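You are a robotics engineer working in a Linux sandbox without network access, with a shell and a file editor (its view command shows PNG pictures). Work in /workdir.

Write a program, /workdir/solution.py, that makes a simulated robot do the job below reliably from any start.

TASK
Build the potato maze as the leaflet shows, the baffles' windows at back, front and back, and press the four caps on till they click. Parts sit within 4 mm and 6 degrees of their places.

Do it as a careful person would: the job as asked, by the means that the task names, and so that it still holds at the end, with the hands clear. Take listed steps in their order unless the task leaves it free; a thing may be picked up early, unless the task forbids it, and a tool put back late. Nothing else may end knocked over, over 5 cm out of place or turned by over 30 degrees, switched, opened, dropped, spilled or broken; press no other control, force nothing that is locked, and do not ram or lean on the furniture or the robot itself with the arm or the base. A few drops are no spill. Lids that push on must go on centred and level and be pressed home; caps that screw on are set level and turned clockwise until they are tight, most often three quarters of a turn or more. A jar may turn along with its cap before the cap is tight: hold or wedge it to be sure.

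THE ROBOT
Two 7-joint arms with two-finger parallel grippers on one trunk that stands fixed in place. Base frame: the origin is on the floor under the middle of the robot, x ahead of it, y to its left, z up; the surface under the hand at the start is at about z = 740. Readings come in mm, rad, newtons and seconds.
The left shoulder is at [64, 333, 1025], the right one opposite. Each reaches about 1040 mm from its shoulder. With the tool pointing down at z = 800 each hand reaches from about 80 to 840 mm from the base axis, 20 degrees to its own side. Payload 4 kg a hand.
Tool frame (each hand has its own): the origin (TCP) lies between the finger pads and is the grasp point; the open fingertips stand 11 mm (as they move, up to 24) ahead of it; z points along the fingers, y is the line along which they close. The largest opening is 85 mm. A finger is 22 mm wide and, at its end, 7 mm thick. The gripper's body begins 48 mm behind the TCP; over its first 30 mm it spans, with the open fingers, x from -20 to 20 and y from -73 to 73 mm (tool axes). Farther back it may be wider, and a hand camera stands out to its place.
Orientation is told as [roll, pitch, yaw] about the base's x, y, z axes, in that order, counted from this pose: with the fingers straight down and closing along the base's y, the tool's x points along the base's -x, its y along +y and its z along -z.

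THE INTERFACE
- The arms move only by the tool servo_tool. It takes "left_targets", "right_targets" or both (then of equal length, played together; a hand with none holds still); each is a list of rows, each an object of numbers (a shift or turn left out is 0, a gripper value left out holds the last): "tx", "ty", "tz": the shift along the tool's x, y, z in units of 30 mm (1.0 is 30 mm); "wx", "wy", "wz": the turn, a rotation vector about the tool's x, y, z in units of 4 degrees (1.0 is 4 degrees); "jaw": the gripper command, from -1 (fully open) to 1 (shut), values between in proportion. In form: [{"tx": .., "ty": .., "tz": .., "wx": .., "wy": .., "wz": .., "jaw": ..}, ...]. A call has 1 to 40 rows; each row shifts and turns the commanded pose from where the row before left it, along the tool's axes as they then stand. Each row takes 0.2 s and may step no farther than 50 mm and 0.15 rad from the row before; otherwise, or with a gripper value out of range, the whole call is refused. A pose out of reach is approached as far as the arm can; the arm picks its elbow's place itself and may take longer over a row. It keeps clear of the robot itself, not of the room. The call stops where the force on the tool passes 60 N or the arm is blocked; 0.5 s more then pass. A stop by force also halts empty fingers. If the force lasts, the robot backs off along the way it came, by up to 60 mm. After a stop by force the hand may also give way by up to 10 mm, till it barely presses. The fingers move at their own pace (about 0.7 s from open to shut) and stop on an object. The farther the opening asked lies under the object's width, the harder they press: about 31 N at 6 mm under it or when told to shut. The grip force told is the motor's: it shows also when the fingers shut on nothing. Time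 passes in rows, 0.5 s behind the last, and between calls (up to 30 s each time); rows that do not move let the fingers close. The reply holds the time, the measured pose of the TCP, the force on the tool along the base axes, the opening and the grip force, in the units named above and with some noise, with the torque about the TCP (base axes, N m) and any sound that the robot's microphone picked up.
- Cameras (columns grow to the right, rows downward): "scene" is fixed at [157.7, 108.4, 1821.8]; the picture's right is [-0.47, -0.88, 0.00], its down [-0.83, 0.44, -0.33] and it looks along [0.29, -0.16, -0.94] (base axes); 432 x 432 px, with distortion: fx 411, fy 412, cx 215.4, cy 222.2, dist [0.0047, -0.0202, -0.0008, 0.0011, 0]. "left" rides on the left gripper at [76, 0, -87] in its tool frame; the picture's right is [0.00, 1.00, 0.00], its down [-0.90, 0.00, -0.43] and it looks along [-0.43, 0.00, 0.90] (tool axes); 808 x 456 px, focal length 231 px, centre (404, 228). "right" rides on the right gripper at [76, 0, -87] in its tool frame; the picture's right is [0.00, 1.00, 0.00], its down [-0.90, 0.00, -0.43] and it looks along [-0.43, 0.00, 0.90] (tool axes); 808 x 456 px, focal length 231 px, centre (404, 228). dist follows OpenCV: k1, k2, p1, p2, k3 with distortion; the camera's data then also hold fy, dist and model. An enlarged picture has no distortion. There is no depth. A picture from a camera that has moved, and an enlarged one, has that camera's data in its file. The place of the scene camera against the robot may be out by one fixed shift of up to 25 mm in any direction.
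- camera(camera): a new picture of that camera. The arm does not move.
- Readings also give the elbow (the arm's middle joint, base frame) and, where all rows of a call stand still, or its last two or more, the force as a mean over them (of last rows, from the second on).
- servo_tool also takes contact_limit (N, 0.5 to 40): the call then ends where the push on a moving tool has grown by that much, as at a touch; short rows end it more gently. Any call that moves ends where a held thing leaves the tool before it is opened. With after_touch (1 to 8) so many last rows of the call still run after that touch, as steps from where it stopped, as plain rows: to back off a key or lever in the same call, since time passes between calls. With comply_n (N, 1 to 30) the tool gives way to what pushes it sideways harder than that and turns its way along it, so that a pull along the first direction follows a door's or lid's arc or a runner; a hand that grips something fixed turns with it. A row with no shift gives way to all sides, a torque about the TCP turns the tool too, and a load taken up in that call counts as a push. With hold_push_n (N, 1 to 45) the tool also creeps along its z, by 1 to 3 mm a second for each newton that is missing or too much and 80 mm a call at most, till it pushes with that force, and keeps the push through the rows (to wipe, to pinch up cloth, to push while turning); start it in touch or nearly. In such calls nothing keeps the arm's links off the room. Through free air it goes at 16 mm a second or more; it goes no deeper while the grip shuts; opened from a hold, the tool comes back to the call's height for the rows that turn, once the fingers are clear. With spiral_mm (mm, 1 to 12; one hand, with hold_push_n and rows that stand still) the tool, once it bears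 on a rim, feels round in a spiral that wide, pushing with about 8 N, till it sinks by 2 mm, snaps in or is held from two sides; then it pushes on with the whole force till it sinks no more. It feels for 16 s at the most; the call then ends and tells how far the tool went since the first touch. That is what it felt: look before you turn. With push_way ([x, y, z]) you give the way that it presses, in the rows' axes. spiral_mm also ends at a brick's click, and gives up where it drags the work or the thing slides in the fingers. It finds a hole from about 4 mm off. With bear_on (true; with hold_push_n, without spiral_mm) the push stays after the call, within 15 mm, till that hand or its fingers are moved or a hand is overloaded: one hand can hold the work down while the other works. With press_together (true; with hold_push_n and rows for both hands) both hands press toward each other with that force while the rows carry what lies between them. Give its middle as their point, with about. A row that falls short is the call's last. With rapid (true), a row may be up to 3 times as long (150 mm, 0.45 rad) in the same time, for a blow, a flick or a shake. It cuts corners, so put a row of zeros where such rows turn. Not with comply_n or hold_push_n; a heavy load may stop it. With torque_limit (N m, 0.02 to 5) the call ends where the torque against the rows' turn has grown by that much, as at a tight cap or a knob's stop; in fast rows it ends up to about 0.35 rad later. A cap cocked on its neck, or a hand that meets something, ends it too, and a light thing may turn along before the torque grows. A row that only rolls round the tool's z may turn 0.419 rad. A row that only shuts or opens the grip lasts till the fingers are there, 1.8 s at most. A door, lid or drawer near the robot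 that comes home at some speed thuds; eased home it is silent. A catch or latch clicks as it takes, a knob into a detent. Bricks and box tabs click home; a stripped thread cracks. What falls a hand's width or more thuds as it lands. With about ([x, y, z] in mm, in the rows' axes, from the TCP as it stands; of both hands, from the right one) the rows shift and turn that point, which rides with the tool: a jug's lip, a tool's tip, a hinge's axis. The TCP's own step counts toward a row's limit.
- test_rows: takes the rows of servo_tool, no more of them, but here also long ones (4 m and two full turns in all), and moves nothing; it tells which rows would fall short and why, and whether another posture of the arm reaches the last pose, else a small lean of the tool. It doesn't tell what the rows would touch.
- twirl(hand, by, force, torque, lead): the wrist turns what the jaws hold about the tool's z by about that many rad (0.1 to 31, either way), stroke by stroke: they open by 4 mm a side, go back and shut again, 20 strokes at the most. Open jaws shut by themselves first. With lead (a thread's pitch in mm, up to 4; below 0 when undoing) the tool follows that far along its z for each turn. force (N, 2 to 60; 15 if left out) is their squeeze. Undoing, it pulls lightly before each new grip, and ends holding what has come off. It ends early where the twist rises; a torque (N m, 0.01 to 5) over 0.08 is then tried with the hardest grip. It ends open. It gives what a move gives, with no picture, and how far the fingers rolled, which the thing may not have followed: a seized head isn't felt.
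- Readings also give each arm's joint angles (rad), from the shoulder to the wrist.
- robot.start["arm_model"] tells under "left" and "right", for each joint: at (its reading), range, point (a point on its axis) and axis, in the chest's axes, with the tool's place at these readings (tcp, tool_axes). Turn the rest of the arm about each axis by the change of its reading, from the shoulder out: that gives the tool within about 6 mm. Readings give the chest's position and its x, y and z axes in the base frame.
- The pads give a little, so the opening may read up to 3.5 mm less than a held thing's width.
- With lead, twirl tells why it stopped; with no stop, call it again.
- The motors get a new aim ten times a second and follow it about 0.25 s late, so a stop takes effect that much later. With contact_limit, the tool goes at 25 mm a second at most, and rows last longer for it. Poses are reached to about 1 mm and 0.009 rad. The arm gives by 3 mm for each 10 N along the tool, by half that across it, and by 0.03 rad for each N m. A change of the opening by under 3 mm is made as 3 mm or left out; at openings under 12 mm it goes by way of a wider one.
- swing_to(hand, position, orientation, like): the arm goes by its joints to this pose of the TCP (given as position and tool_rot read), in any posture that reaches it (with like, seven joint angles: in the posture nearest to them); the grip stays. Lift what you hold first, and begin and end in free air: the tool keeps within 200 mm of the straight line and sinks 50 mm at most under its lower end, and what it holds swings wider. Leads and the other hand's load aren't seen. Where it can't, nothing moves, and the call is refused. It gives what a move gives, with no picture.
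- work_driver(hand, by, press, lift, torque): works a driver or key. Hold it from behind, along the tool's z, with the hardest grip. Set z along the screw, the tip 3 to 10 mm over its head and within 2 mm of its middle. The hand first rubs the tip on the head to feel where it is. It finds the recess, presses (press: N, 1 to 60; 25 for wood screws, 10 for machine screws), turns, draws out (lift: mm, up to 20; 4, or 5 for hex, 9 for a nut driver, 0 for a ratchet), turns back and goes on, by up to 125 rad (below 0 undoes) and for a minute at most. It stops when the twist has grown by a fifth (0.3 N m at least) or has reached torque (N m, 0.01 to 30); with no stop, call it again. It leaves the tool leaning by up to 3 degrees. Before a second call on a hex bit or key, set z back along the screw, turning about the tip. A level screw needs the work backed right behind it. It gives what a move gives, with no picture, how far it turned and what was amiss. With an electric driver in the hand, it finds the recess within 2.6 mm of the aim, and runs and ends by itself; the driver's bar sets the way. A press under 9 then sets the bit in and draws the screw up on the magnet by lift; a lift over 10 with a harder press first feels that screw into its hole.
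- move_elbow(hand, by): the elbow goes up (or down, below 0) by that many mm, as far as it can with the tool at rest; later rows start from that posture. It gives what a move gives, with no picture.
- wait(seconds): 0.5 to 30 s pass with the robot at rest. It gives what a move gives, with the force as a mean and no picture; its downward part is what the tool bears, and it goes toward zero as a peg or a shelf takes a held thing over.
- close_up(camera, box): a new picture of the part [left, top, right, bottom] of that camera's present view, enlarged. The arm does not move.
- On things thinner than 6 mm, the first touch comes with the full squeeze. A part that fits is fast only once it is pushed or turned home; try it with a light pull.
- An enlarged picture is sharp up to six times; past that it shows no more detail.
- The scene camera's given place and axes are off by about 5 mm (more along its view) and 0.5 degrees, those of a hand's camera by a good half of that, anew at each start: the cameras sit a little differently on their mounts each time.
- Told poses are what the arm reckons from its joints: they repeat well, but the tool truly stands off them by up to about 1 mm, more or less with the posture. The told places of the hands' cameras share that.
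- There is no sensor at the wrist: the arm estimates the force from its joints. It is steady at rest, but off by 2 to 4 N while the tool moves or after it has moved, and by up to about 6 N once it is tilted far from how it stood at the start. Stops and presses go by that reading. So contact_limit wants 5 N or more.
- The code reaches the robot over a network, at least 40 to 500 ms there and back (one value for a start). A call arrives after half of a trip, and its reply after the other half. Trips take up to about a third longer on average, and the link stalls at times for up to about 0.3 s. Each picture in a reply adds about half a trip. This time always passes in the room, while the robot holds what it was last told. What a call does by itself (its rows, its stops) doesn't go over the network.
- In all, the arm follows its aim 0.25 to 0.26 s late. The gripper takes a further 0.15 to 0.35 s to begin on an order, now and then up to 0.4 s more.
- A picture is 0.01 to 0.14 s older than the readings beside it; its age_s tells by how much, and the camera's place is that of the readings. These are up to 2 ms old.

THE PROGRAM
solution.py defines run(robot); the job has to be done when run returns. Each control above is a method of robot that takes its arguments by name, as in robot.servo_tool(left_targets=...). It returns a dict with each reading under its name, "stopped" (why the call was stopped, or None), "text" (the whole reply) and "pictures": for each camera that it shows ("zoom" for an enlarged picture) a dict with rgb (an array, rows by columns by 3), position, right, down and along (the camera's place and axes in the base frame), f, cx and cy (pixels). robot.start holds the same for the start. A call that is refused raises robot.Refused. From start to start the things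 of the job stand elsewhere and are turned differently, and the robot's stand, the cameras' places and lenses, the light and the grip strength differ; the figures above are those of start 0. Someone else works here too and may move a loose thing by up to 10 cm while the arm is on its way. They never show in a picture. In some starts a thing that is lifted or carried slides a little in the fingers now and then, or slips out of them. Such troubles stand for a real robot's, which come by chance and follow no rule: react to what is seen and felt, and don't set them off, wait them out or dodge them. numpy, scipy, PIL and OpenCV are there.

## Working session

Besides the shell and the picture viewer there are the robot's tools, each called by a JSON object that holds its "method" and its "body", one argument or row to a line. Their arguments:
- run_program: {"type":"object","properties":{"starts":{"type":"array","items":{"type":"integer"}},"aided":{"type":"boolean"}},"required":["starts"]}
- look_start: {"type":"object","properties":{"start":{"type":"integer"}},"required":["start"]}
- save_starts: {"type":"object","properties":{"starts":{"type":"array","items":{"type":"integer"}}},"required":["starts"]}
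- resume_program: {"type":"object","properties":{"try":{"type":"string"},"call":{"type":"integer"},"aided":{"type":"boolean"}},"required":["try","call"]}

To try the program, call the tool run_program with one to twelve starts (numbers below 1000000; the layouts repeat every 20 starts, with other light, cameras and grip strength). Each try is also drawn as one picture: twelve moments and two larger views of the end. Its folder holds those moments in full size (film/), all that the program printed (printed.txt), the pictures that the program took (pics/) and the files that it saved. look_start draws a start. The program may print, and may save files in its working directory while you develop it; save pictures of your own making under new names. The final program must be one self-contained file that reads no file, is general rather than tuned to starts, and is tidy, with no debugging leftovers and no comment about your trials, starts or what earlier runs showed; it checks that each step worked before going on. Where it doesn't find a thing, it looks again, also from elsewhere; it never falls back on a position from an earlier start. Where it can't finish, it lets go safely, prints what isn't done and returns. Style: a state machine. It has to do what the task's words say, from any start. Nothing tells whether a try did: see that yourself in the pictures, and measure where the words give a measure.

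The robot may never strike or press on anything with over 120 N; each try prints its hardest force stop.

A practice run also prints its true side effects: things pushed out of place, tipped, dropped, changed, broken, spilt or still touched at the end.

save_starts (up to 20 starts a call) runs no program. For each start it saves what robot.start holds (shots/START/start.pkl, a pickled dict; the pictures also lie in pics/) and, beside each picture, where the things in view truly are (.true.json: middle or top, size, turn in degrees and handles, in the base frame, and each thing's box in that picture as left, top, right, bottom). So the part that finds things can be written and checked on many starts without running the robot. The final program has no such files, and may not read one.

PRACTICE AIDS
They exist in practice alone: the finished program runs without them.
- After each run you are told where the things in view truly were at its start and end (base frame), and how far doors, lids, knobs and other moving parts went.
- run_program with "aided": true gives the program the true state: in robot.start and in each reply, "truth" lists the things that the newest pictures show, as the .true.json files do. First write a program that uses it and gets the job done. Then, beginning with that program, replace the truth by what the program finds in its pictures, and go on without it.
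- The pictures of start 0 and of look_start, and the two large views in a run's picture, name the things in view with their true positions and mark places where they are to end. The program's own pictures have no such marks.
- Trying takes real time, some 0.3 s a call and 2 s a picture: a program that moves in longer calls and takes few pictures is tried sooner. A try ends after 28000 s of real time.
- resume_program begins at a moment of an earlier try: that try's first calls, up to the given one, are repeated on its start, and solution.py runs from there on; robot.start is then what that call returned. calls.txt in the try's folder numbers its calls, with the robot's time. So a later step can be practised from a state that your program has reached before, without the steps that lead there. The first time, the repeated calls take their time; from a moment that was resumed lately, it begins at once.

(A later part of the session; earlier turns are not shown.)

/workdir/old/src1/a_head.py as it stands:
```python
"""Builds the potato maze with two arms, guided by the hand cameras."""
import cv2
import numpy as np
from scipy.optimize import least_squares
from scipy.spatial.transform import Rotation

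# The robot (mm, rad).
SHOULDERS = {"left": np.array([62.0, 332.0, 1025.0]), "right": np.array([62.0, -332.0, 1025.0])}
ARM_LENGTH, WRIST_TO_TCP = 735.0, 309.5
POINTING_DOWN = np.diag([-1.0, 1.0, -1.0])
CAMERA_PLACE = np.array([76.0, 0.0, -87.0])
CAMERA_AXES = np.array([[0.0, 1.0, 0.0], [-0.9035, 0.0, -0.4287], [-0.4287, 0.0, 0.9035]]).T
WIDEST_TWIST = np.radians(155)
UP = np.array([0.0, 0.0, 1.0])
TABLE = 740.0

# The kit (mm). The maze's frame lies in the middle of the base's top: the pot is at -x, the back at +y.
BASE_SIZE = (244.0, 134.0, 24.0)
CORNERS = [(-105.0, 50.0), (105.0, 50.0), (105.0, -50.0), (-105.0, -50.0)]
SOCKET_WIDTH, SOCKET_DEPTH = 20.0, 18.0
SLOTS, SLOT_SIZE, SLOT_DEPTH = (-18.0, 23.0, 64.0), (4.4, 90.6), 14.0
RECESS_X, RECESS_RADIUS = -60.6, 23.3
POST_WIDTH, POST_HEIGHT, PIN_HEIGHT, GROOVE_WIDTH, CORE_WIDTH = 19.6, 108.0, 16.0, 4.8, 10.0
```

```bash
cd /workdir; ls runs/013_start27; cut -c1-230 runs/013_start27/log.txt | head -150
```

```text
calls.txt
film
film.png
log.txt
pics
pics.jsonl
printed.txt
solution.py
truth.jsonl
== survey pot #0 t0 real0
    search base [0] r380 [(0.61, 455.0, 58.0, -15), (0.36, 500.0, 49.0, 165), (0.36, 458.0, 58.0, 165)]
    fit base [0] s3.0 -> 0.96 d[0.12 1.29 1.21][ 0.02 -0.01  1.34] TRUTH d[1.8 0.1 1.2] dyaw 0.3 tilt 0 
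    fit base [0] s3.0 -> 0.53 d[-0.61  0.62  0.73][ 0.   -0.01  1.23] TRUTH d[ 46.7 -10.9   0.7] dyaw -179.8 tilt 0 
    fit base [0] s3.0 -> 0.66 d[ 2.29 -0.45  0.86][-0.01 -0.02  1.34] TRUTH d[ 2.2 -0.1  0.9] dyaw -179.7 tilt 0 
    search rack [0] r380 [(0.49, 491.0, 346.0, -99), (0.36, 491.0, 328.0, -99), (0.34, 494.0, 364.0, -99)]
    fit rack [0] s3.0 -> 0.98 d[0.73 4.94 3.15][ 0.01  0.02 -0.08]  
    fit rack [0] s3.0 -> 0.55 d[0.87 2.17 2.76][-0.01  0.02  0.  ]  
    fit rack [0] s3.0 -> 0.57 d[-0.64  4.81  3.12][-0.   -0.   -0.07]  
    search post stand [0] r380 [(0.26, 590.0, 328.0, 81), (0.22, 599.0, 349.0, 78), (0.22, 587.0, 310.0, 81)]
    fit post stand [0] s3.0 -> 0.30 d[-0.32 -1.08  0.9 ][0.   0.   0.04]  
    fit post stand [0] s3.0 -> 0.20 d[2.63 0.98 1.01][-0.01  0.05  0.49]  
    fit post stand [0] s3.0 -> 0.22 d[ 0.56  2.66 -2.11][-0.04  0.   -0.58]  
    search lid [0] r380 [(0.28, 554.0, -200.0, 96), (0.22, 506.0, -167.0, 3), (0.18, 554.0, -182.0, 93)]
    fit lid [0] s3.0 -> 0.51 d[ 0.12  2.2  -0.12][-0.02 -0.02 -1.73] TRUTH d[ 0.1 24.8  0.4] dyaw 0.3 tilt 0 
    fit lid [0] s3.0 -> 0.38 d[ 0.81  0.84 -0.63][ 0.   -0.    0.57] TRUTH d[-44.9  58.8  -0.1] dyaw 89.6 tilt 0 
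    fit lid [0] s3.0 -> 0.37 d[ 0.66  2.98 -1.1 ][-0.02  0.02  0.8 ] TRUTH d[-0.7 43.4 -0.6] dyaw -0.2 tilt 0 
    search pot [0] r380 [(0.75, 357.0, -152.0, 0), (0.27, 357.0, -140.0, 0), (0.12, 369.0, -150.0, 0)]
    fit pot [0] s3.0 -> 0.97 d[ 1.17 -0.68  0.3 ][-0.04 -0.01  0.  ] TRUTH d[1.5 0.2 0.8] dyaw 0.0 tilt 0 
    search potato [0] r380 [(0.4, 397.0, 70.0, 0), (0.33, 679.0, 334.0, 0), (0.32, 453.0, 42.0, 0)]
    fit potato [0] s3.0 -> 0.74 d[-0.02  0.93 -0.26][-0. -0.  0.] TRUTH d[ 35.3 295.8  -0.8] dyaw 0.0 tilt 0 
    search cap 1 [0] r380 [(0.12, 573.0, 82.0, 0), (0.11, 549.0, -16.0, 0), (0.11, 365.0, 132.0, 0)]
    search cap 2 [0] r380 [(0.12, 573.0, 82.0, 0), (0.11, 549.0, -16.0, 0), (0.11, 365.0, 132.0, 0)]
    search cap 3 [0] r380 [(0.12, 573.0, 82.0, 0), (0.11, 549.0, -16.0, 0), (0.11, 365.0, 132.0, 0)]
    search cap 4 [0] r380 [(0.12, 573.0, 82.0, 0), (0.11, 549.0, -16.0, 0), (0.11, 365.0, 132.0, 0)]
    fit base [0] s3.0 -> 0.73 d[-3.26  2.72  6.92][ 0.07  0.07 -0.2 ] TRUTH d[-0.8  3.5  8.1] dyaw 0.1 tilt 0 
    search base [0] r140 [(0.59, 456.0, 68.0, -12), (0.39, 450.0, 50.0, -12), (0.38, 456.0, 68.0, 168)]
    fit base [0] s3.0 -> 0.46 d[ 0.47 -0.22 -1.67][-0.02  0.02 -1.36] TRUTH d[ 2.2  8.8 -1.7] dyaw 0.6 tilt 0 
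    fit base [0] s3.0 -> 0.38 d[ 0.13 -0.43  1.86][-0.    0.03 -1.51] TRUTH d[-4.2 -9.3  1.9] dyaw 0.5 tilt 0 
    fit base [0] s3.0 -> 0.46 d[-2.18 -0.03 -2.14][ 0.03 -0.03 -1.64] TRUTH d[ 3.9  8.7 -2.1] dyaw -179.6 tilt 0 
    fit rack [0] s3.0 -> 0.85 d[-3.54 -1.63  5.62][-0.05 -0.09 -0.22]  
    search post stand [0] r380 [(0.22, 443.0, -237.0, 93), (0.22, 440.0, -213.0, 93), (0.21, 440.0, -195.0, 93)]
    fit post stand [0] s3.0 -> 0.51 d[1.62 0.7  0.84][-0.01  0.01  0.84]  
    fit post stand [0] s3.0 -> 0.47 d[-2.43 -0.93  0.7 ][ 0.02 -0.04  0.68]  
    fit post stand [0] s3.0 -> 0.35 d[1.93 0.38 0.43][0.   0.01 0.85]  
    search lid [0] r380 [(0.72, 554.0, -222.0, 93), (0.52, 557.0, -243.0, 93), (0.51, 554.0, -204.0, 93)]
    fit lid [0] s3.0 -> 0.98 d[1.15 1.53 4.12][0.06 0.01 0.77] TRUTH d[0.2 4.5 4.6] dyaw -0.2 tilt 0 
    fit lid [0] s3.0 -> 0.67 d[1.64 2.21 1.17][-0.06 -0.01  0.76] TRUTH d[  2.5 -16.1   1.7] dyaw -0.2 tilt 0 
    fit lid [0] s3.0 -> 0.68 d[-0.46  1.75  1.18][-0.06  0.01  0.8 ] TRUTH d[ 0.1 20.8  1.7] dyaw -0.2 tilt 0 
    fit pot [0] s3.0 -> 0.62 d[-3.31  1.65  1.11][-0.   -0.02  0.  ] TRUTH d[-1.8  1.9  1.9] dyaw 0.0 tilt 0 
    search pot [0] r140 [(0.95, 354.0, -147.0, 0), (0.2, 358.0, -159.0, 0), (0.12, 354.0, -135.0, 0)]
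    fit pot [0] s3.0 -> 0.78 d[-0.03 -0.26  0.21][0.01 0.   0.  ] TRUTH d[-2.6  6.   0.7] dyaw 0.0 tilt 0 
    fit potato [0] s3.0 -> 0.46 d[0.11 1.73 1.68][-0.01  0.   -0.  ] TRUTH d[ 35.4 297.6   0.9] dyaw 0.0 tilt 0 
    search potato [0] r140 [(0.37, 399.0, 83.0, 0), (0.35, 387.0, 83.0, 0), (0.27, 345.0, 41.0, 0)]
    fit potato [0] s3.0 -> 0.58 d[-0.27 -2.12 -2.02][ 0.01 -0.   -0.  ] TRUTH d[ 37.  305.7  -2.5] dyaw 0.0 tilt 0 
    fit potato [0] s3.0 -> 0.32 d[ 1.77 -0.21 -0.38][0.   0.01 0.  ] TRUTH d[ 27.1 307.6  -0.9] dyaw 0.0 tilt 0 
    search cap 1 [0] r380 [(0.93, 392.0, -277.0, 0), (0.89, 344.0, -281.0, 0), (0.88, 396.0, -327.0, 0)]
    fit cap 1 [0] s3.0 -> 0.62 d[ 0.02 -0.51 -0.31][-0.01 -0.    0.  ] TRUTH d[-1.2  2.9  0.2] dyaw 0.0 tilt 0 
    fit cap 1 [0] s3.0 -> 0.69 d[-1.17  0.14 -0.24][-0.01 -0.    0.  ] TRUTH d[-50.4  -0.5   0.3] dyaw 0.0 tilt 0 
    fit cap 1 [0] s3.0 -> 0.56 d[-0.55 -0.9   0.07][-0. -0.  0.] TRUTH d[  2.3 -47.5   0.6] dyaw 0.0 tilt 0 
    search cap 2 [0] r380 [(0.93, 392.0, -277.0, 0), (0.89, 344.0, -281.0, 0), (0.88, 396.0, -327.0, 0), (0.8, 346.0, -331.0, 0)]
    fit cap 2 [0] s3.0 -> 0.62 d[ 0.02 -0.51 -0.31][-0.01 -0.    0.  ] TRUTH d[-1.2  2.9  0.2] dyaw 0.0 tilt 0 
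    fit cap 2 [0] s3.0 -> 0.56 d[-0.55 -0.9   0.07][-0. -0.  0.] TRUTH d[  2.3 -47.5   0.6] dyaw 0.0 tilt 0 
    fit cap 2 [0] s3.0 -> 0.64 d[ 0.11 -0.56 -0.32][-0. -0.  0.] TRUTH d[-47.1 -51.2   0.2] dyaw 0.0 tilt 0 
    search cap 3 [0] r380 [(0.93, 392.0, -277.0, 0), (0.89, 344.0, -281.0, 0), (0.88, 396.0, -327.0, 0), (0.8, 346.0, -331.0, 0), (0.15, 558.0, -219.0, 0)]
    fit cap 3 [0] s3.0 -> 0.56 d[-0.55 -0.9   0.07][-0. -0.  0.] TRUTH d[  2.3 -47.5   0.6] dyaw 0.0 tilt 0 
    fit cap 3 [0] s3.0 -> 0.64 d[ 0.11 -0.56 -0.32][-0. -0.  0.] TRUTH d[-47.1 -51.2   0.2] dyaw 0.0 tilt 0 
    search cap 4 [0] r380 [(0.93, 392.0, -277.0, 0), (0.89, 344.0, -281.0, 0), (0.88, 396.0, -327.0, 0), (0.8, 346.0, -331.0, 0), (0.15, 558.0, -219.0, 0), (0.15, 574.0, 101.0, 0)]
    fit cap 4 [0] s3.0 -> 0.56 d[-0.55 -0.9   0.07][-0. -0.  0.] TRUTH d[  2.3 -47.5   0.6] dyaw 0.0 tilt 0 
  #1 t14 r 36r  p[ 402.1 -521.9 1025.9] F[-0.4  2.4 -0.8] w85.2 q[-0.59  0.23 -0.1   1.66  0.02  1.26 -0.71]  
  #2 t22 l 34r  p[ 436.8   45.3 1021.6] F[ 0.9 -0.1  1. ] w85.2 q[ 0.7   0.41  0.09  1.42 -0.04  1.31 -1.5 ]  
    fit base [3] s3.0 -> 0.69 d[-1.1  -3.26  2.54][-0.01  0.02 -0.2 ] TRUTH d[0.3 5.9 0.9] dyaw 0.4 tilt 0 
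    search base [3] r140 [(0.61, 453.0, 59.0, -12), (0.39, 453.0, 59.0, 168), (0.38, 498.0, 50.0, 165)]
    fit base [3] s3.0 -> 0.98 d[-0.31 -0.02  1.01][-0.    0.01 -1.49] TRUTH d[-1.1 -0.1  1. ] dyaw 0.5 tilt 0 
    fit base [3] s3.0 -> 0.73 d[0.1  0.05 0.53][ 0.01 -0.06 -1.5 ] TRUTH d[-0.9 -0.2  0.5] dyaw -179.5 tilt 0 
    fit base [3] s3.0 -> 0.51 d[0.06 1.81 1.49][-0.   -0.01  1.44] TRUTH d[ 43.6 -10.9   1.5] dyaw -179.6 tilt 0 
    search post stand [3] r380 [(0.25, 244.0, -108.0, 90), (0.25, 244.0, -144.0, 90), (0.23, 244.0, -126.0, 90)]
    fit post stand [3] s3.0 -> 0.27 d[-0.1  -0.7  -0.16][ 0.01 -0.01 -0.02]  
    fit post stand [3] s3.0 -> 0.26 d[-0.24 -0.76 -0.07][ 0.01 -0.01  0.05]  
    fit post stand [3] s3.0 -> 0.26 d[-0.59 -0.84 -0.  ][ 0.02 -0.01  0.03]  
    fit lid [3] s3.0 -> 0.95 d[-3.29  1.82 -0.19][0.05 0.1  0.09] TRUTH d[-1.4  1.1  4.4] dyaw -0.1 tilt 0 
    fit pot [3] s3.0 -> 0.48 d[ 1.49 -1.2   0.56][-0.    0.01 -0.  ] TRUTH d[-1.1  4.8  1.3] dyaw 0.0 tilt 0 
    search pot [3] r140 [(0.64, 356.0, -153.0, 0), (0.24, 358.0, -141.0, 0), (0.16, 344.0, -151.0, 0)]
    fit pot [3] s3.0 -> 0.67 d[-0.98 -0.94  0.72][-0.01  0.01 -0.  ] TRUTH d[-1.5 -1.   1.2] dyaw 0.0 tilt 0 
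    fit potato [3] s3.0 -> 0.29 d[ 0.05 -1.21  0.07][ 0. -0. -0.] TRUTH d[ 37.  304.5  -2.5] dyaw 0.0 tilt 0 
    search potato [3] r140 [(0.31, 389.0, 75.0, 0), (0.28, 453.0, 49.0, 0), (0.28, 493.0, 37.0, 0)]
    fit cap 1 [3] s3.0 -> 0.83 d[ 0.98 -1.44  1.26][0. 0. 0.] TRUTH d[-49.4  -1.9   1.5] dyaw 0.0 tilt 0 
    fit cap 2 [3] s3.0 -> 0.68 d[ 1.03 -2.26  2.16][ 0. -0. -0.] TRUTH d[-0.1  0.6  2.4] dyaw 0.0 tilt 0 
    search cap 2 [3] r140 [(0.63, 346.0, -335.0, 0), (0.57, 342.0, -285.0, 0), (0.57, 352.0, -321.0, 0), (0.34, 390.0, -281.0, 0), (0.16, 392.0, -269.0, 0), (0.08, 442.0, -375.0, 0)]
    fit cap 3 [3] s3.0 -> 0.81 d[ 0.16 -3.27  3.71][0. 0. 0.] TRUTH d[-46.9 -54.4   3.9] dyaw 0.0 tilt 0 
    fit cap 4 [3] s3.0 -> 0.75 d[-0.41  0.21 -0.12][-0. -0.  0.] TRUTH d[  1.8 -47.3   0.4] dyaw 0.0 tilt 0 
    search cap 4 [3] r140 [(0.65, 347.0, -336.0, 0), (0.6, 343.0, -286.0, 0), (0.58, 351.0, -320.0, 0), (0.33, 389.0, -282.0, 0), (0.15, 391.0, -270.0, 0), (0.1, 347.0, -274.0, 0)]
    fit cap 4 [3] s3.0 -> 0.33 d[ 0.93 -0.2  -0.17][0. 0. 0.] TRUTH d[-40.8 -39.7   0.3] dyaw 0.0 tilt 0 
  #4 t28 l 14r  p[ 401.   522.9 1025.3] F[ 0.6 -0.5  0.5] w85.2 q[-0.13  0.23  0.49  1.68 -0.11  1.25 -0.56]  
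  #5 t34 r 23r  p[ 476.6 -350.5 1019.4] F[ 0.  -0.1 -0.5] w85.2 q[-0.53  0.36 -0.67  1.59  0.23  1.26  1.35]  
    search post stand [6] r380 [(0.25, 247.0, -273.0, 90), (0.23, 247.0, -291.0, 90), (0.23, 247.0, -318.0, 90)]
    fit post stand [6] s3.0 -> 0.20 d[-1.9  -0.06 -0.56][-0.   -0.02  0.14]  
    fit post stand [6] s3.0 -> 0.19 d[ 1.1  -0.19 -0.48][-0.    0.    0.04]  
    fit post stand [6] s3.0 -> 0.21 d[ 3.17 -0.16 -0.56][-0.01  0.01 -0.01]  
    fit lid [6] s3.0 -> 1.00 d[ 1.2  -6.58  0.8 ][-0.02 -0.04 -0.05] TRUTH d[5.1 2.7 5.2] dyaw -0.2 tilt 0 
    fit pot [6] s3.0 -> 0.97 d[3.48 6.03 0.35][-0.07  0.02 -0.  ] TRUTH d[2.  5.1 1.6] dyaw 0.0 tilt 0 
    fit cap 1 [6] s3.0 -> 0.56 d[ 0.67  0.6  -0.49][-0.  0. -0.] TRUTH d[-48.7  -1.3   1. ] dyaw 0.0 tilt 0 
    search cap 1 [6] r140 [(0.92, 400.0, -328.0, 0), (0.87, 352.0, -332.0, 0), (0.83, 350.0, -282.0, 0), (0.8, 396.0, -278.0, 0), (0.11, 448.0, -254.0, 0), (0.09, 230.0, -246.0, 0)]
    fit cap 1 [6] s3.0 -> 0.60 d[-2.04  0.45  0.48][-0. -0.  0.] TRUTH d[-45.4  -1.5   1. ] dyaw 0.0 tilt 0 
    fit cap 2 [6] s3.0 -> 0.60 d[ 1.5  -0.94 -0.59][0. 0. 0.] TRUTH d[ 0.3  2.  -0.4] dyaw 0.0 tilt 0 
    search cap 2 [6] r140 [(0.93, 400.0, -329.0, 0), (0.88, 352.0, -331.0, 0), (0.83, 348.0, -281.0, 0), (0.81, 396.0, -279.0, 0), (0.11, 448.0, -255.0, 0), (0.09, 510.0, -333.0, 0)]
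    fit cap 2 [6] s3.0 -> 0.66 d[ 0.11  1.13 -0.52][-0.  0. -0.] TRUTH d[ 2.9  2.  -0. ] dyaw 0.0 tilt 0 
    fit cap 3 [6] s3.0 -> 0.56 d[ 2.14  1.61 -1.21][-0.  0. -0.] TRUTH d[-44.8 -52.8   2.7] dyaw 0.0 tilt 0 
    search cap 3 [6] r140 [(0.94, 400.0, -328.0, 0), (0.86, 352.0, -330.0, 0), (0.83, 396.0, -278.0, 0), (0.81, 348.0, -282.0, 0), (0.11, 448.0, -254.0, 0), (0.09, 230.0, -246.0, 0)]
    fit cap 3 [6] s3.0 -> 0.58 d[-1.19 -0.85  0.34][ 0. -0. -0.] TRUTH d[-42.1 -51.3   0.8] dyaw 0.0 tilt 0 
    fit cap 4 [6] s3.0 -> 0.56 d[ 1.45 -1.96 -0.24][-0. -0.  0.] TRUTH d[  3.7 -49.5   0.3] dyaw 0.0 tilt 0 
    search cap 4 [6] r140 [(0.91, 399.0, -330.0, 0), (0.87, 351.0, -332.0, 0), (0.85, 349.0, -282.0, 0), (0.78, 397.0, -280.0, 0), (0.11, 447.0, -256.0, 0), (0.09, 511.0, -334.0, 0)]
    fit cap 4 [6] s3.0 -> 0.60 d[ 0.35  0.82 -0.53][-0.01  0.   -0.  ] TRUTH d[  6.6 -48.7  -0. ] dyaw 0.0 tilt 0 
  #7 t41 r 23r  p[ 402.4 -522.8 1024.8] F[ 1.2  1.5 -0.5] w85.2 q[-0.59  0.23 -0.1   1.67  0.02  1.24 -0.7 ]  
  #8 t44 l 8r  p[ 476.6  309.3 1019.9] F[ 0.9  0.4 -0.5] w85.2 q[ 0.32  0.29  0.37  1.61 -0.11  1.26 -1.45]  
    fit base [9] s3.0 -> 0.91 d[1.25 0.68 1.24][-0.05  0.02 -0.11] TRUTH d[0.2 0.2 2.2] dyaw 0.4 tilt 0 
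    fit rack [9] s3.0 -> 0.97 d[ 4.35  0.13 -6.11][0.08 0.01 0.12]  
    search post stand [9] r380 [(0.24, 592.0, 329.0, 81), (0.23, 246.0, 332.0, 90), (0.22, 246.0, 314.0, 90)]
    fit post stand [9] s3.0 -> 0.39 d[0.82 0.6  0.09][ 0.07  0.02 -0.18]  
    fit post stand [9] s3.0 -> 0.28 d[-2.39 -0.27  0.91][ 0.02 -0.02 -0.23]  
    fit post stand [9] s3.0 -> 0.26 d[2.33 0.41 0.16][ 0.01  0.02 -0.3 ]  
    fit lid [9] s3.0 -> 0.84 d[0.44 2.88 2.22][-0.07 -0.03  0.72] TRUTH d[2.2 3.  7.4] dyaw 0.5 tilt 0 
    fit pot [9] s3.0 -> 1.00 d[-1.27 -2.8   4.3 ][ 0.01 -0.   -0.  ] TRUTH d[0.7 2.3 5.9] dyaw 0.0 tilt 0 
    fit potato [9] s3.0 -> 0.76 d[-0.45  0.67 -0.47][-0. -0.  0.] TRUTH d[ 36.6 306.4  -3. ] dyaw 0.0 tilt 0 
    fit cap 1 [9] s3.0 -> 0.00 d[0. 0. 0.][0. 0. 0.] TRUTH d[-45.4  -1.5   1. ] dyaw 0.0 tilt 0 
    search cap 1 [9] r140 [(0.09, 436.0, -161.0, 0), (0.08, 456.0, -255.0, 0), (0.08, 330.0, -223.0, 0), (0.07, 438.0, -263.0, 0), (0.07, 446.0, -141.0, 0), (0.07, 340.0, -181.0, 0)]
    fit cap 2 [9] s3.0 -> 0.00 d[0. 0. 0.][0. 0. 0.] TRUTH d[ 2.9  2.  -0. ] dyaw 0.0 tilt 0 
    search cap 2 [9] r140 [(0.09, 436.0, -162.0, 0), (0.08, 444.0, -140.0, 0), (0.08, 456.0, -256.0, 0), (0.08, 330.0, -222.0, 0), (0.07, 438.0, -264.0, 0), (0.07, 340.0, -180.0, 0)]
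    fit cap 3 [9] s3.0 -> 0.00 d[0. 0. 0.][0. 0. 0.] TRUTH d[-42.1 -51.3   0.8] dyaw 0.0 tilt 0 
    search cap 3 [9] r140 [(0.08, 329.0, -223.0, 0), (0.07, 455.0, -255.0, 0), (0.07, 437.0, -263.0, 0), (0.06, 389.0, -237.0, 0), (0.06, 271.0, -267.0, 0), (0.06, 415.0, -253.0, 0)]
    fit cap 4 [9] s3.0 -> 0.00 d[0. 0. 0.][0. 0. 0.] TRUTH d[  6.6 -48.7  -0. ] dyaw 0.0 tilt 0 
    search cap 4 [9] r140 [(0.08, 330.0, -223.0, 0), (0.08, 456.0, -257.0, 0), (0.07, 438.0, -263.0, 0), (0.06, 390.0, -237.0, 0), (0.06, 272.0, -269.0, 0), (0.06, 414.0, -253.0, 0)]
  #10 t48 l 8r  p[ 401.7  522.5 1025.1] F[ 1.6 -0.4  1.2] w85.2 q[-0.14  0.23  0.47  1.68 -0.11  1.25 -0.56]  
  #11 t54 r 26r  p[ 502.8 -165.7 1018.7] F[-0.7  0.5 -1.1] w85.2 q[-0.13  0.54 -0.81  1.4   0.39  1.38  1.22]  
    search post stand [12] r380 [(0.24, 245.0, -243.0, 90), (0.24, 245.0, -261.0, 90), (0.24, 245.0, -279.0, 90)]
    fit post stand [12] s3.0 -> 0.17 d[ 1.   -0.93 -0.89][-0.    0.01  0.11]  
    fit post stand [12] s3.0 -> 0.19 d[-0.1  -1.07 -0.71][0.  0.  0.1]  
    fit post stand [12] s3.0 -> 0.17 d[-0.16 -1.2  -0.68][ 0.01 -0.01  0.23]  
    fit lid [12] s3.0 -> 0.86 d[ 0.31 -1.49 -2.06][ 0.03  0.   -0.7 ] TRUTH d[3.7 3.4 5.4] dyaw -0.2 tilt 0 
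    fit pot [12] s3.0 -> 0.62 d[ 1.16  1.06 -1.87][-0.    0.01 -0.  ] TRUTH d[1.8 3.3 4. ] dyaw 0.0 tilt 0 
    search pot [12] r140 [(0.92, 358.0, -151.0, 0), (0.18, 370.0, -153.0, 0), (0.14, 358.0, -139.0, 0)]
    fit pot [12] s3.0 -> 0.61 d[0.03 0.59 0.34][0.   0.01 0.  ] TRUTH d[0.7 2.8 0.8] dyaw 0.0 tilt 0 
    fit cap 1 [12] s3.0 -> 0.58 d[-0.94 -0.38  0.29][-0. -0.  0.] TRUTH d[-46.4  -1.8   1.3] dyaw 0.0 tilt 0 
    search cap 1 [12] r140 [(0.71, 394.0, -279.0, 0), (0.71, 346.0, -283.0, 0), (0.71, 398.0, -331.0, 0), (0.7, 350.0, -333.0, 0), (0.3, 402.0, -319.0, 0), (0.24, 354.0, -321.0, 0)]
    fit cap 1 [12] s3.0 -> 0.62 d[ 0.25  0.61 -0.77][-0.  0. -0.] TRUTH d[-47.2  -2.8  -0.3] dyaw 0.0 tilt 0 
    fit cap 2 [12] s3.0 -> 0.60 d[-1.1  -0.79  0.41][ 0. -0. -0.] TRUTH d[1.8 1.2 0.4] dyaw 0.0 tilt 0 
    search cap 2 [12] r140 [(0.73, 394.0, -280.0, 0), (0.71, 398.0, -330.0, 0), (0.7, 348.0, -334.0, 0), (0.7, 346.0, -284.0, 0), (0.3, 354.0, -322.0, 0), (0.17, 400.0, -318.0, 0)]
    fit cap 2 [12] s3.0 -> 0.62 d[ 0.41  0.65 -0.79][-0.  0. -0.] TRUTH d[ 1.3  0.7 -0.3] dyaw 0.0 tilt 0 
    fit cap 3 [12] s3.0 -> 0.58 d[-0.64 -0.72  0.5 ][-0. -0.  0.] TRUTH d[-42.8 -52.    1.3] dyaw 0.0 tilt 0 
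    search cap 3 [12] r140 [(0.72, 395.0, -279.0, 0), (0.71, 345.0, -283.0, 0), (0.71, 349.0, -333.0, 0), (0.7, 397.0, -331.0, 0), (0.3, 401.0, -319.0, 0), (0.21, 355.0, -321.0, 0)]
    fit cap 3 [12] s3.0 -> 0.60 d[ 0.45  0.15 -0.59][-0.  0. -0.] TRUTH d[-43.7 -53.1  -0.1] dyaw 0.0 tilt 0 
    fit cap 4 [12] s3.0 -> 0.50 d[-0.8  -0.76  0.54][ 0. -0. -0.] TRUTH d[  5.8 -49.4   0.5] dyaw 0.0 tilt 0 
    search cap 4 [12] r140 [(0.73, 398.0, -331.0, 0), (0.71, 394.0, -281.0, 0), (0.7, 346.0, -283.0, 0), (0.69, 350.0, -335.0, 0), (0.36, 354.0, -323.0, 0), (0.23, 402.0, -319.0, 0)]
    fit cap 4 [12] s3.0 -> 0.58 d[ 0.62  0.55 -0.81][-0. -0.  0.] TRUTH d[  5.2 -50.1  -0.3] dyaw 0.0 tilt 0 
  #13 t63 r 31r  p[ 491.5 -411.2 1018.8] F[ 0.6  1.6 -0.6] w85.2 q[-0.17  0.34  0.02  1.54 -0.    1.27 -1.55]  
    fit base [14] s3.0 -> 0.68 d[-3.43  0.56  3.4 ][-0.01  0.01 -0.49] TRUTH d[-3.   1.6  5.6] dyaw -0.1 tilt 0 
    search base [14] r140 [(0.53, 451.0, 71.0, -12), (0.35, 451.0, 83.0, -9), (0.34, 451.0, 71.0, 168)]
    fit base [14] s3.0 -> 0.60 d[-0.59 -1.34 -0.68][ 0.03  0.09 -1.57] TRUTH d[-3.6 11.  -0.7] dyaw 0.4 tilt 0 
    fit base [14] s3.0 -> 0.40 d[-0.27 -3.53 -4.01][ 0.04 -0.    0.42] TRUTH d[-3.6 20.8 -4. ] dyaw 5.4 tilt 0 
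    fit base [14] s3.0 -> 0.61 d[-2.45  0.62 -1.43][-0.03 -0.1  -1.42] TRUTH d[-0.5 11.1 -1.4] dyaw -179.4 tilt 0 
```

```bash
cd /workdir && grep -v "fit \|search" runs/013_start34/log.txt | cut -c1-200 | head -24; stat -c '%y %n' runs/013_start*/log.txt runs/013_start*/pics/000_left.png
```

```text
== survey pot #0 t0 real0
== calibrate pot #0 t0 real7
  #1 t14 r 36r  p[ 407.7 -511.1 1022.3] F[ 8.6 20.5 -5.5] w85.2 q[-0.14  0.24  0.39  1.68 -0.04  1.25 -0.61]  
  #2 t16 r 1r  p[ 407.7 -511.3 1022.3] F[16.4 37.6 -8.6] w85.2 q[-0.14  0.23  0.39  1.69 -0.04  1.24 -0.61]  
!! SETBACK the right hand did not get where it should: it fell short
== recover pot #2 t16 real12
== survey pot #2 t16 real12
== calibrate pot #2 t16 real12
  #3 t20 l 13r  p[607.1 175.5 940.4] F[ 1.3 -0.1 -0.5] w85.2 q[ 0.42  0.7   0.29  1.2  -0.2   1.26 -1.91]  
  #5 t23 l 11r  p[474.8 239.5 999.7] F[ 0.7 -0.3  0.2] w85.2 q[ 0.26  0.32  0.06  1.63 -0.02  1.2  -0.87]  
  #7 t27 l 12r  p[505.7 246.2 925.1] F[ 0.2 -0.4  0.1] w85.2 q[ 0.05  0.47 -0.19  1.66  0.1   1.02  0.25]  
  #9 t31 l 11r  p[490.3 270.  960.7] F[ 0.3 -0.8  0.7] w85.2 q[-0.18  0.42 -0.46  1.66  0.2   1.11  1.3 ]  
  #11 t37 l 24r  p[ 403.   521.8 1025.4] F[ 1.  -3.1 -1. ] w85.2 q[-0.35  0.22  0.2   1.67 -0.04  1.25 -0.64]  
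  #12 t42 r 15r  p[ 682.5 -106.5  992.1] F[ 0.2 -1.1 -0.9] w85.2 q[ 0.42  0.88  0.33  0.69 -0.31  1.53 -1.98]  
!! SETBACK the right hand did not get where it should: it fell short
== recover pot #12 t42 real26
== survey pot #12 t42 real26
== calibrate pot #12 t42 real26
  #13 t43 r 2r  p[644.4 -63.4 939.7] F[-1.8 -0.8 -0.7] w85.2 q[ 0.54  0.91  0.33  0.8  -0.26  1.47 -1.97]  
  #15 t46 r 11r  p[ 641.2  -46.9 1000.8] F[ 0.4 -0.9 -1. ] w85.2 q[ 0.49  0.91  0.14  0.57 -0.11  1.66 -0.98]  
  #17 t50 r 12r  p[ 631.5 -151.3  925. ] F[-1.  -0.5 -0.4] w85.2 q[ 0.26  0.79 -0.08  1.07  0.07  1.29  0.29]  
  #19 t54 r 11r  p[ 701.8 -167.1  959.1] F[ 0.3 -1.  -0.1] w85.2 q[ 0.18  0.99 -0.29  0.56  0.24  1.61  1.41]  
== approach pot #21 t54 real35
    plan left lean 0 twist 85 spare 168
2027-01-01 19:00:56.272512611 +0000 runs/013_start27/log.txt
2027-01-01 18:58:29.429496565 +0000 runs/013_start34/log.txt
1970-01-01 00:00:00.000000000 +0000 runs/013_start27/pics/000_left.png
1970-01-01 00:00:00.000000000 +0000 runs/013_start34/pics/000_left.png
```

```bash
cd /workdir && wc -l src/*.py solution.py dev/*.py && cat dev/build.sh && cat src/a_head.py src/b_geom.py
```

```text
    32 src/a_head.py
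    75 src/b_geom.py
   189 src/c_shapes.py
   187 src/d_vision.py
   163 src/e_hand.py
   148 src/f_bench.py
   387 src/g_build.py
  1255 solution.py
    38 dev/cal1.py
    44 dev/core.py
    49 dev/dry.py
    11 dev/ed.py
    43 dev/lib0.py
    74 dev/log.py
    13 dev/m1.py
    23 dev/meas.py
    14 dev/mont.py
    33 dev/off.py
  1181 dev/sol.py
    21 dev/t1.py
    34 dev/t2.py
    23 dev/t3.py
    15 dev/t4.py
    33 dev/vis.py
    38 dev/x1.py
    54 dev/x2.py
    28 dev/x3.py
    35 dev/x4.py
    15 dev/xlib.py
  4255 total
#!/bin/bash
cd /workdir; cat src/*.py > solution.py; cp solution.py dev/sol.py; if [ -n "$1" ]; then cat "$@" >> solution.py; fi; python3 -m py_compile solution.py && echo built
"""Builds the potato maze with two arms, guided by the hand cameras."""
import copy

import cv2
import numpy as np
from scipy.spatial.transform import Rotation

# The robot (mm, rad).
SHOULDERS = {"left": np.array([62.0, 332.0, 1025.0]), "right": np.array([62.0, -332.0, 1025.0])}
ARM_LENGTH, WRIST_TO_TCP = 735.0, 309.5
POINTING_DOWN = np.diag([1.0, -1.0, -1.0])
CAMERA_PLACE = np.array([76.0, 0.0, -87.0])
CAMERA_AXES = np.array([[0.0, 1.0, 0.0], [-0.9035, 0.0, -0.4287], [-0.4287, 0.0, 0.9035]]).T
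CAMERA_SIZE, CAMERA_FOCAL = np.array([808.0, 456.0]), 231.0
WIDEST_TWIST = np.radians(150)
UP = np.array([0.0, 0.0, 1.0])
TABLE = 740.0
FREE_AIR = TABLE + 152.0  # nothing of the kit stands this high

# The kit (mm). The maze's frame lies in the middle of the base's top: the pot is at -x, the back at +y.
BASE_HEIGHT = 24.0
CORNERS = [(-105.0, 50.0), (105.0, 50.0), (105.0, -50.0), (-105.0, -50.0)]
SLOTS, RECESS_X = (-18.0, 23.0, 64.0), -60.6
SOCKET_DEPTH, SLOT_DEPTH, RECESS_DEPTH = 17.0, 14.0, 6.0
POST_HEIGHT, PIN_HEIGHT, WALL_HEIGHT, BAFFLE_HEIGHT, POT_HEIGHT, SOIL_HEIGHT = 108.0, 16.0, 89.0, 102.0, 37.0, 26.0
LID_THICKNESS, CAP_HEIGHT, TRAY_FLOOR = 4.0, 17.0, 4.0
RACK_HEIGHT, RACK_SLOT_DEPTH, RACK_PITCH = 22.0, 15.0, 40.0
STAND_HEIGHT, STAND_HOLE_DEPTH, STAND_PITCH = 25.0, 16.0, 54.0

# Colours, as the logarithms of red / green and of green / blue.
WOOD, CREAM, BROWN, CLAY = (0.27, 0.19), (0.14, 0.13), (0.33, 0.33), (0.55, 0.13)
RED, GREEN, YELLOW, GREY = (0.98, 0.0), (-0.4, 0.29), (0.28, 0.7), (0.08, -0.05)


# ---------------------------------------------------------------- geometry

def spin(vector):
    return Rotation.from_rotvec(vector).as_matrix()


def rotation_vector(matrix):
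    return Rotation.from_matrix(matrix).as_rotvec()


def turn(angle):
    return spin([0.0, 0.0, angle])


def wrap(angle, period=2 * np.pi):
    return (angle + period / 2) % period - period / 2


def heading(vector):
    return float(np.arctan2(vector[1], vector[0]))


def flat_distance(a, b):
    return float(np.hypot(a[0] - b[0], a[1] - b[1]))


class Frame:
    """A rigid pose: a place and three axes, which may be given as a yaw."""

    def __init__(self, place, axes=0.0):
        self.place = np.array(place, float)
        self.axes = turn(axes) if np.isscalar(axes) else np.array(axes, float)

    @property
    def yaw(self):
        return heading(self.axes[:, 0])

    @property
    def lean(self):
        return float(np.arccos(min(1.0, abs(self.axes[2, 2]))))

    def __matmul__(self, other):
        return Frame(self.at(other.place), self.axes @ other.axes)

    def inverse(self):
        return Frame(-self.axes.T @ self.place, self.axes.T)

    def at(self, points):
        return np.asarray(points, float) @ self.axes.T + self.place

    def local(self, points):
        return (np.asarray(points, float) - self.place) @ self.axes

    def shifted(self, shift):
        return Frame(self.place + shift, self.axes)

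    def raised(self, height):
        return self.shifted(height * UP)

    def moved(self, x=0.0, y=0.0, z=0.0, yaw=0.0):
        return self @ Frame([x, y, z], yaw)

    def nudged(self, change):
        """Shifted along and turned about its own axes by the six numbers."""
        return self @ Frame(change[:3], spin(change[3:]))

    def upright(self):
        return Frame(self.place, self.yaw)


def tool_pose(place, yaw, lean=0.0):
    """Fingers down, the camera on the side of the yaw. A lean swings the fingertips to that side."""
    return Frame(place, turn(yaw) @ spin([0.0, -lean, 0.0]) @ POINTING_DOWN)
```

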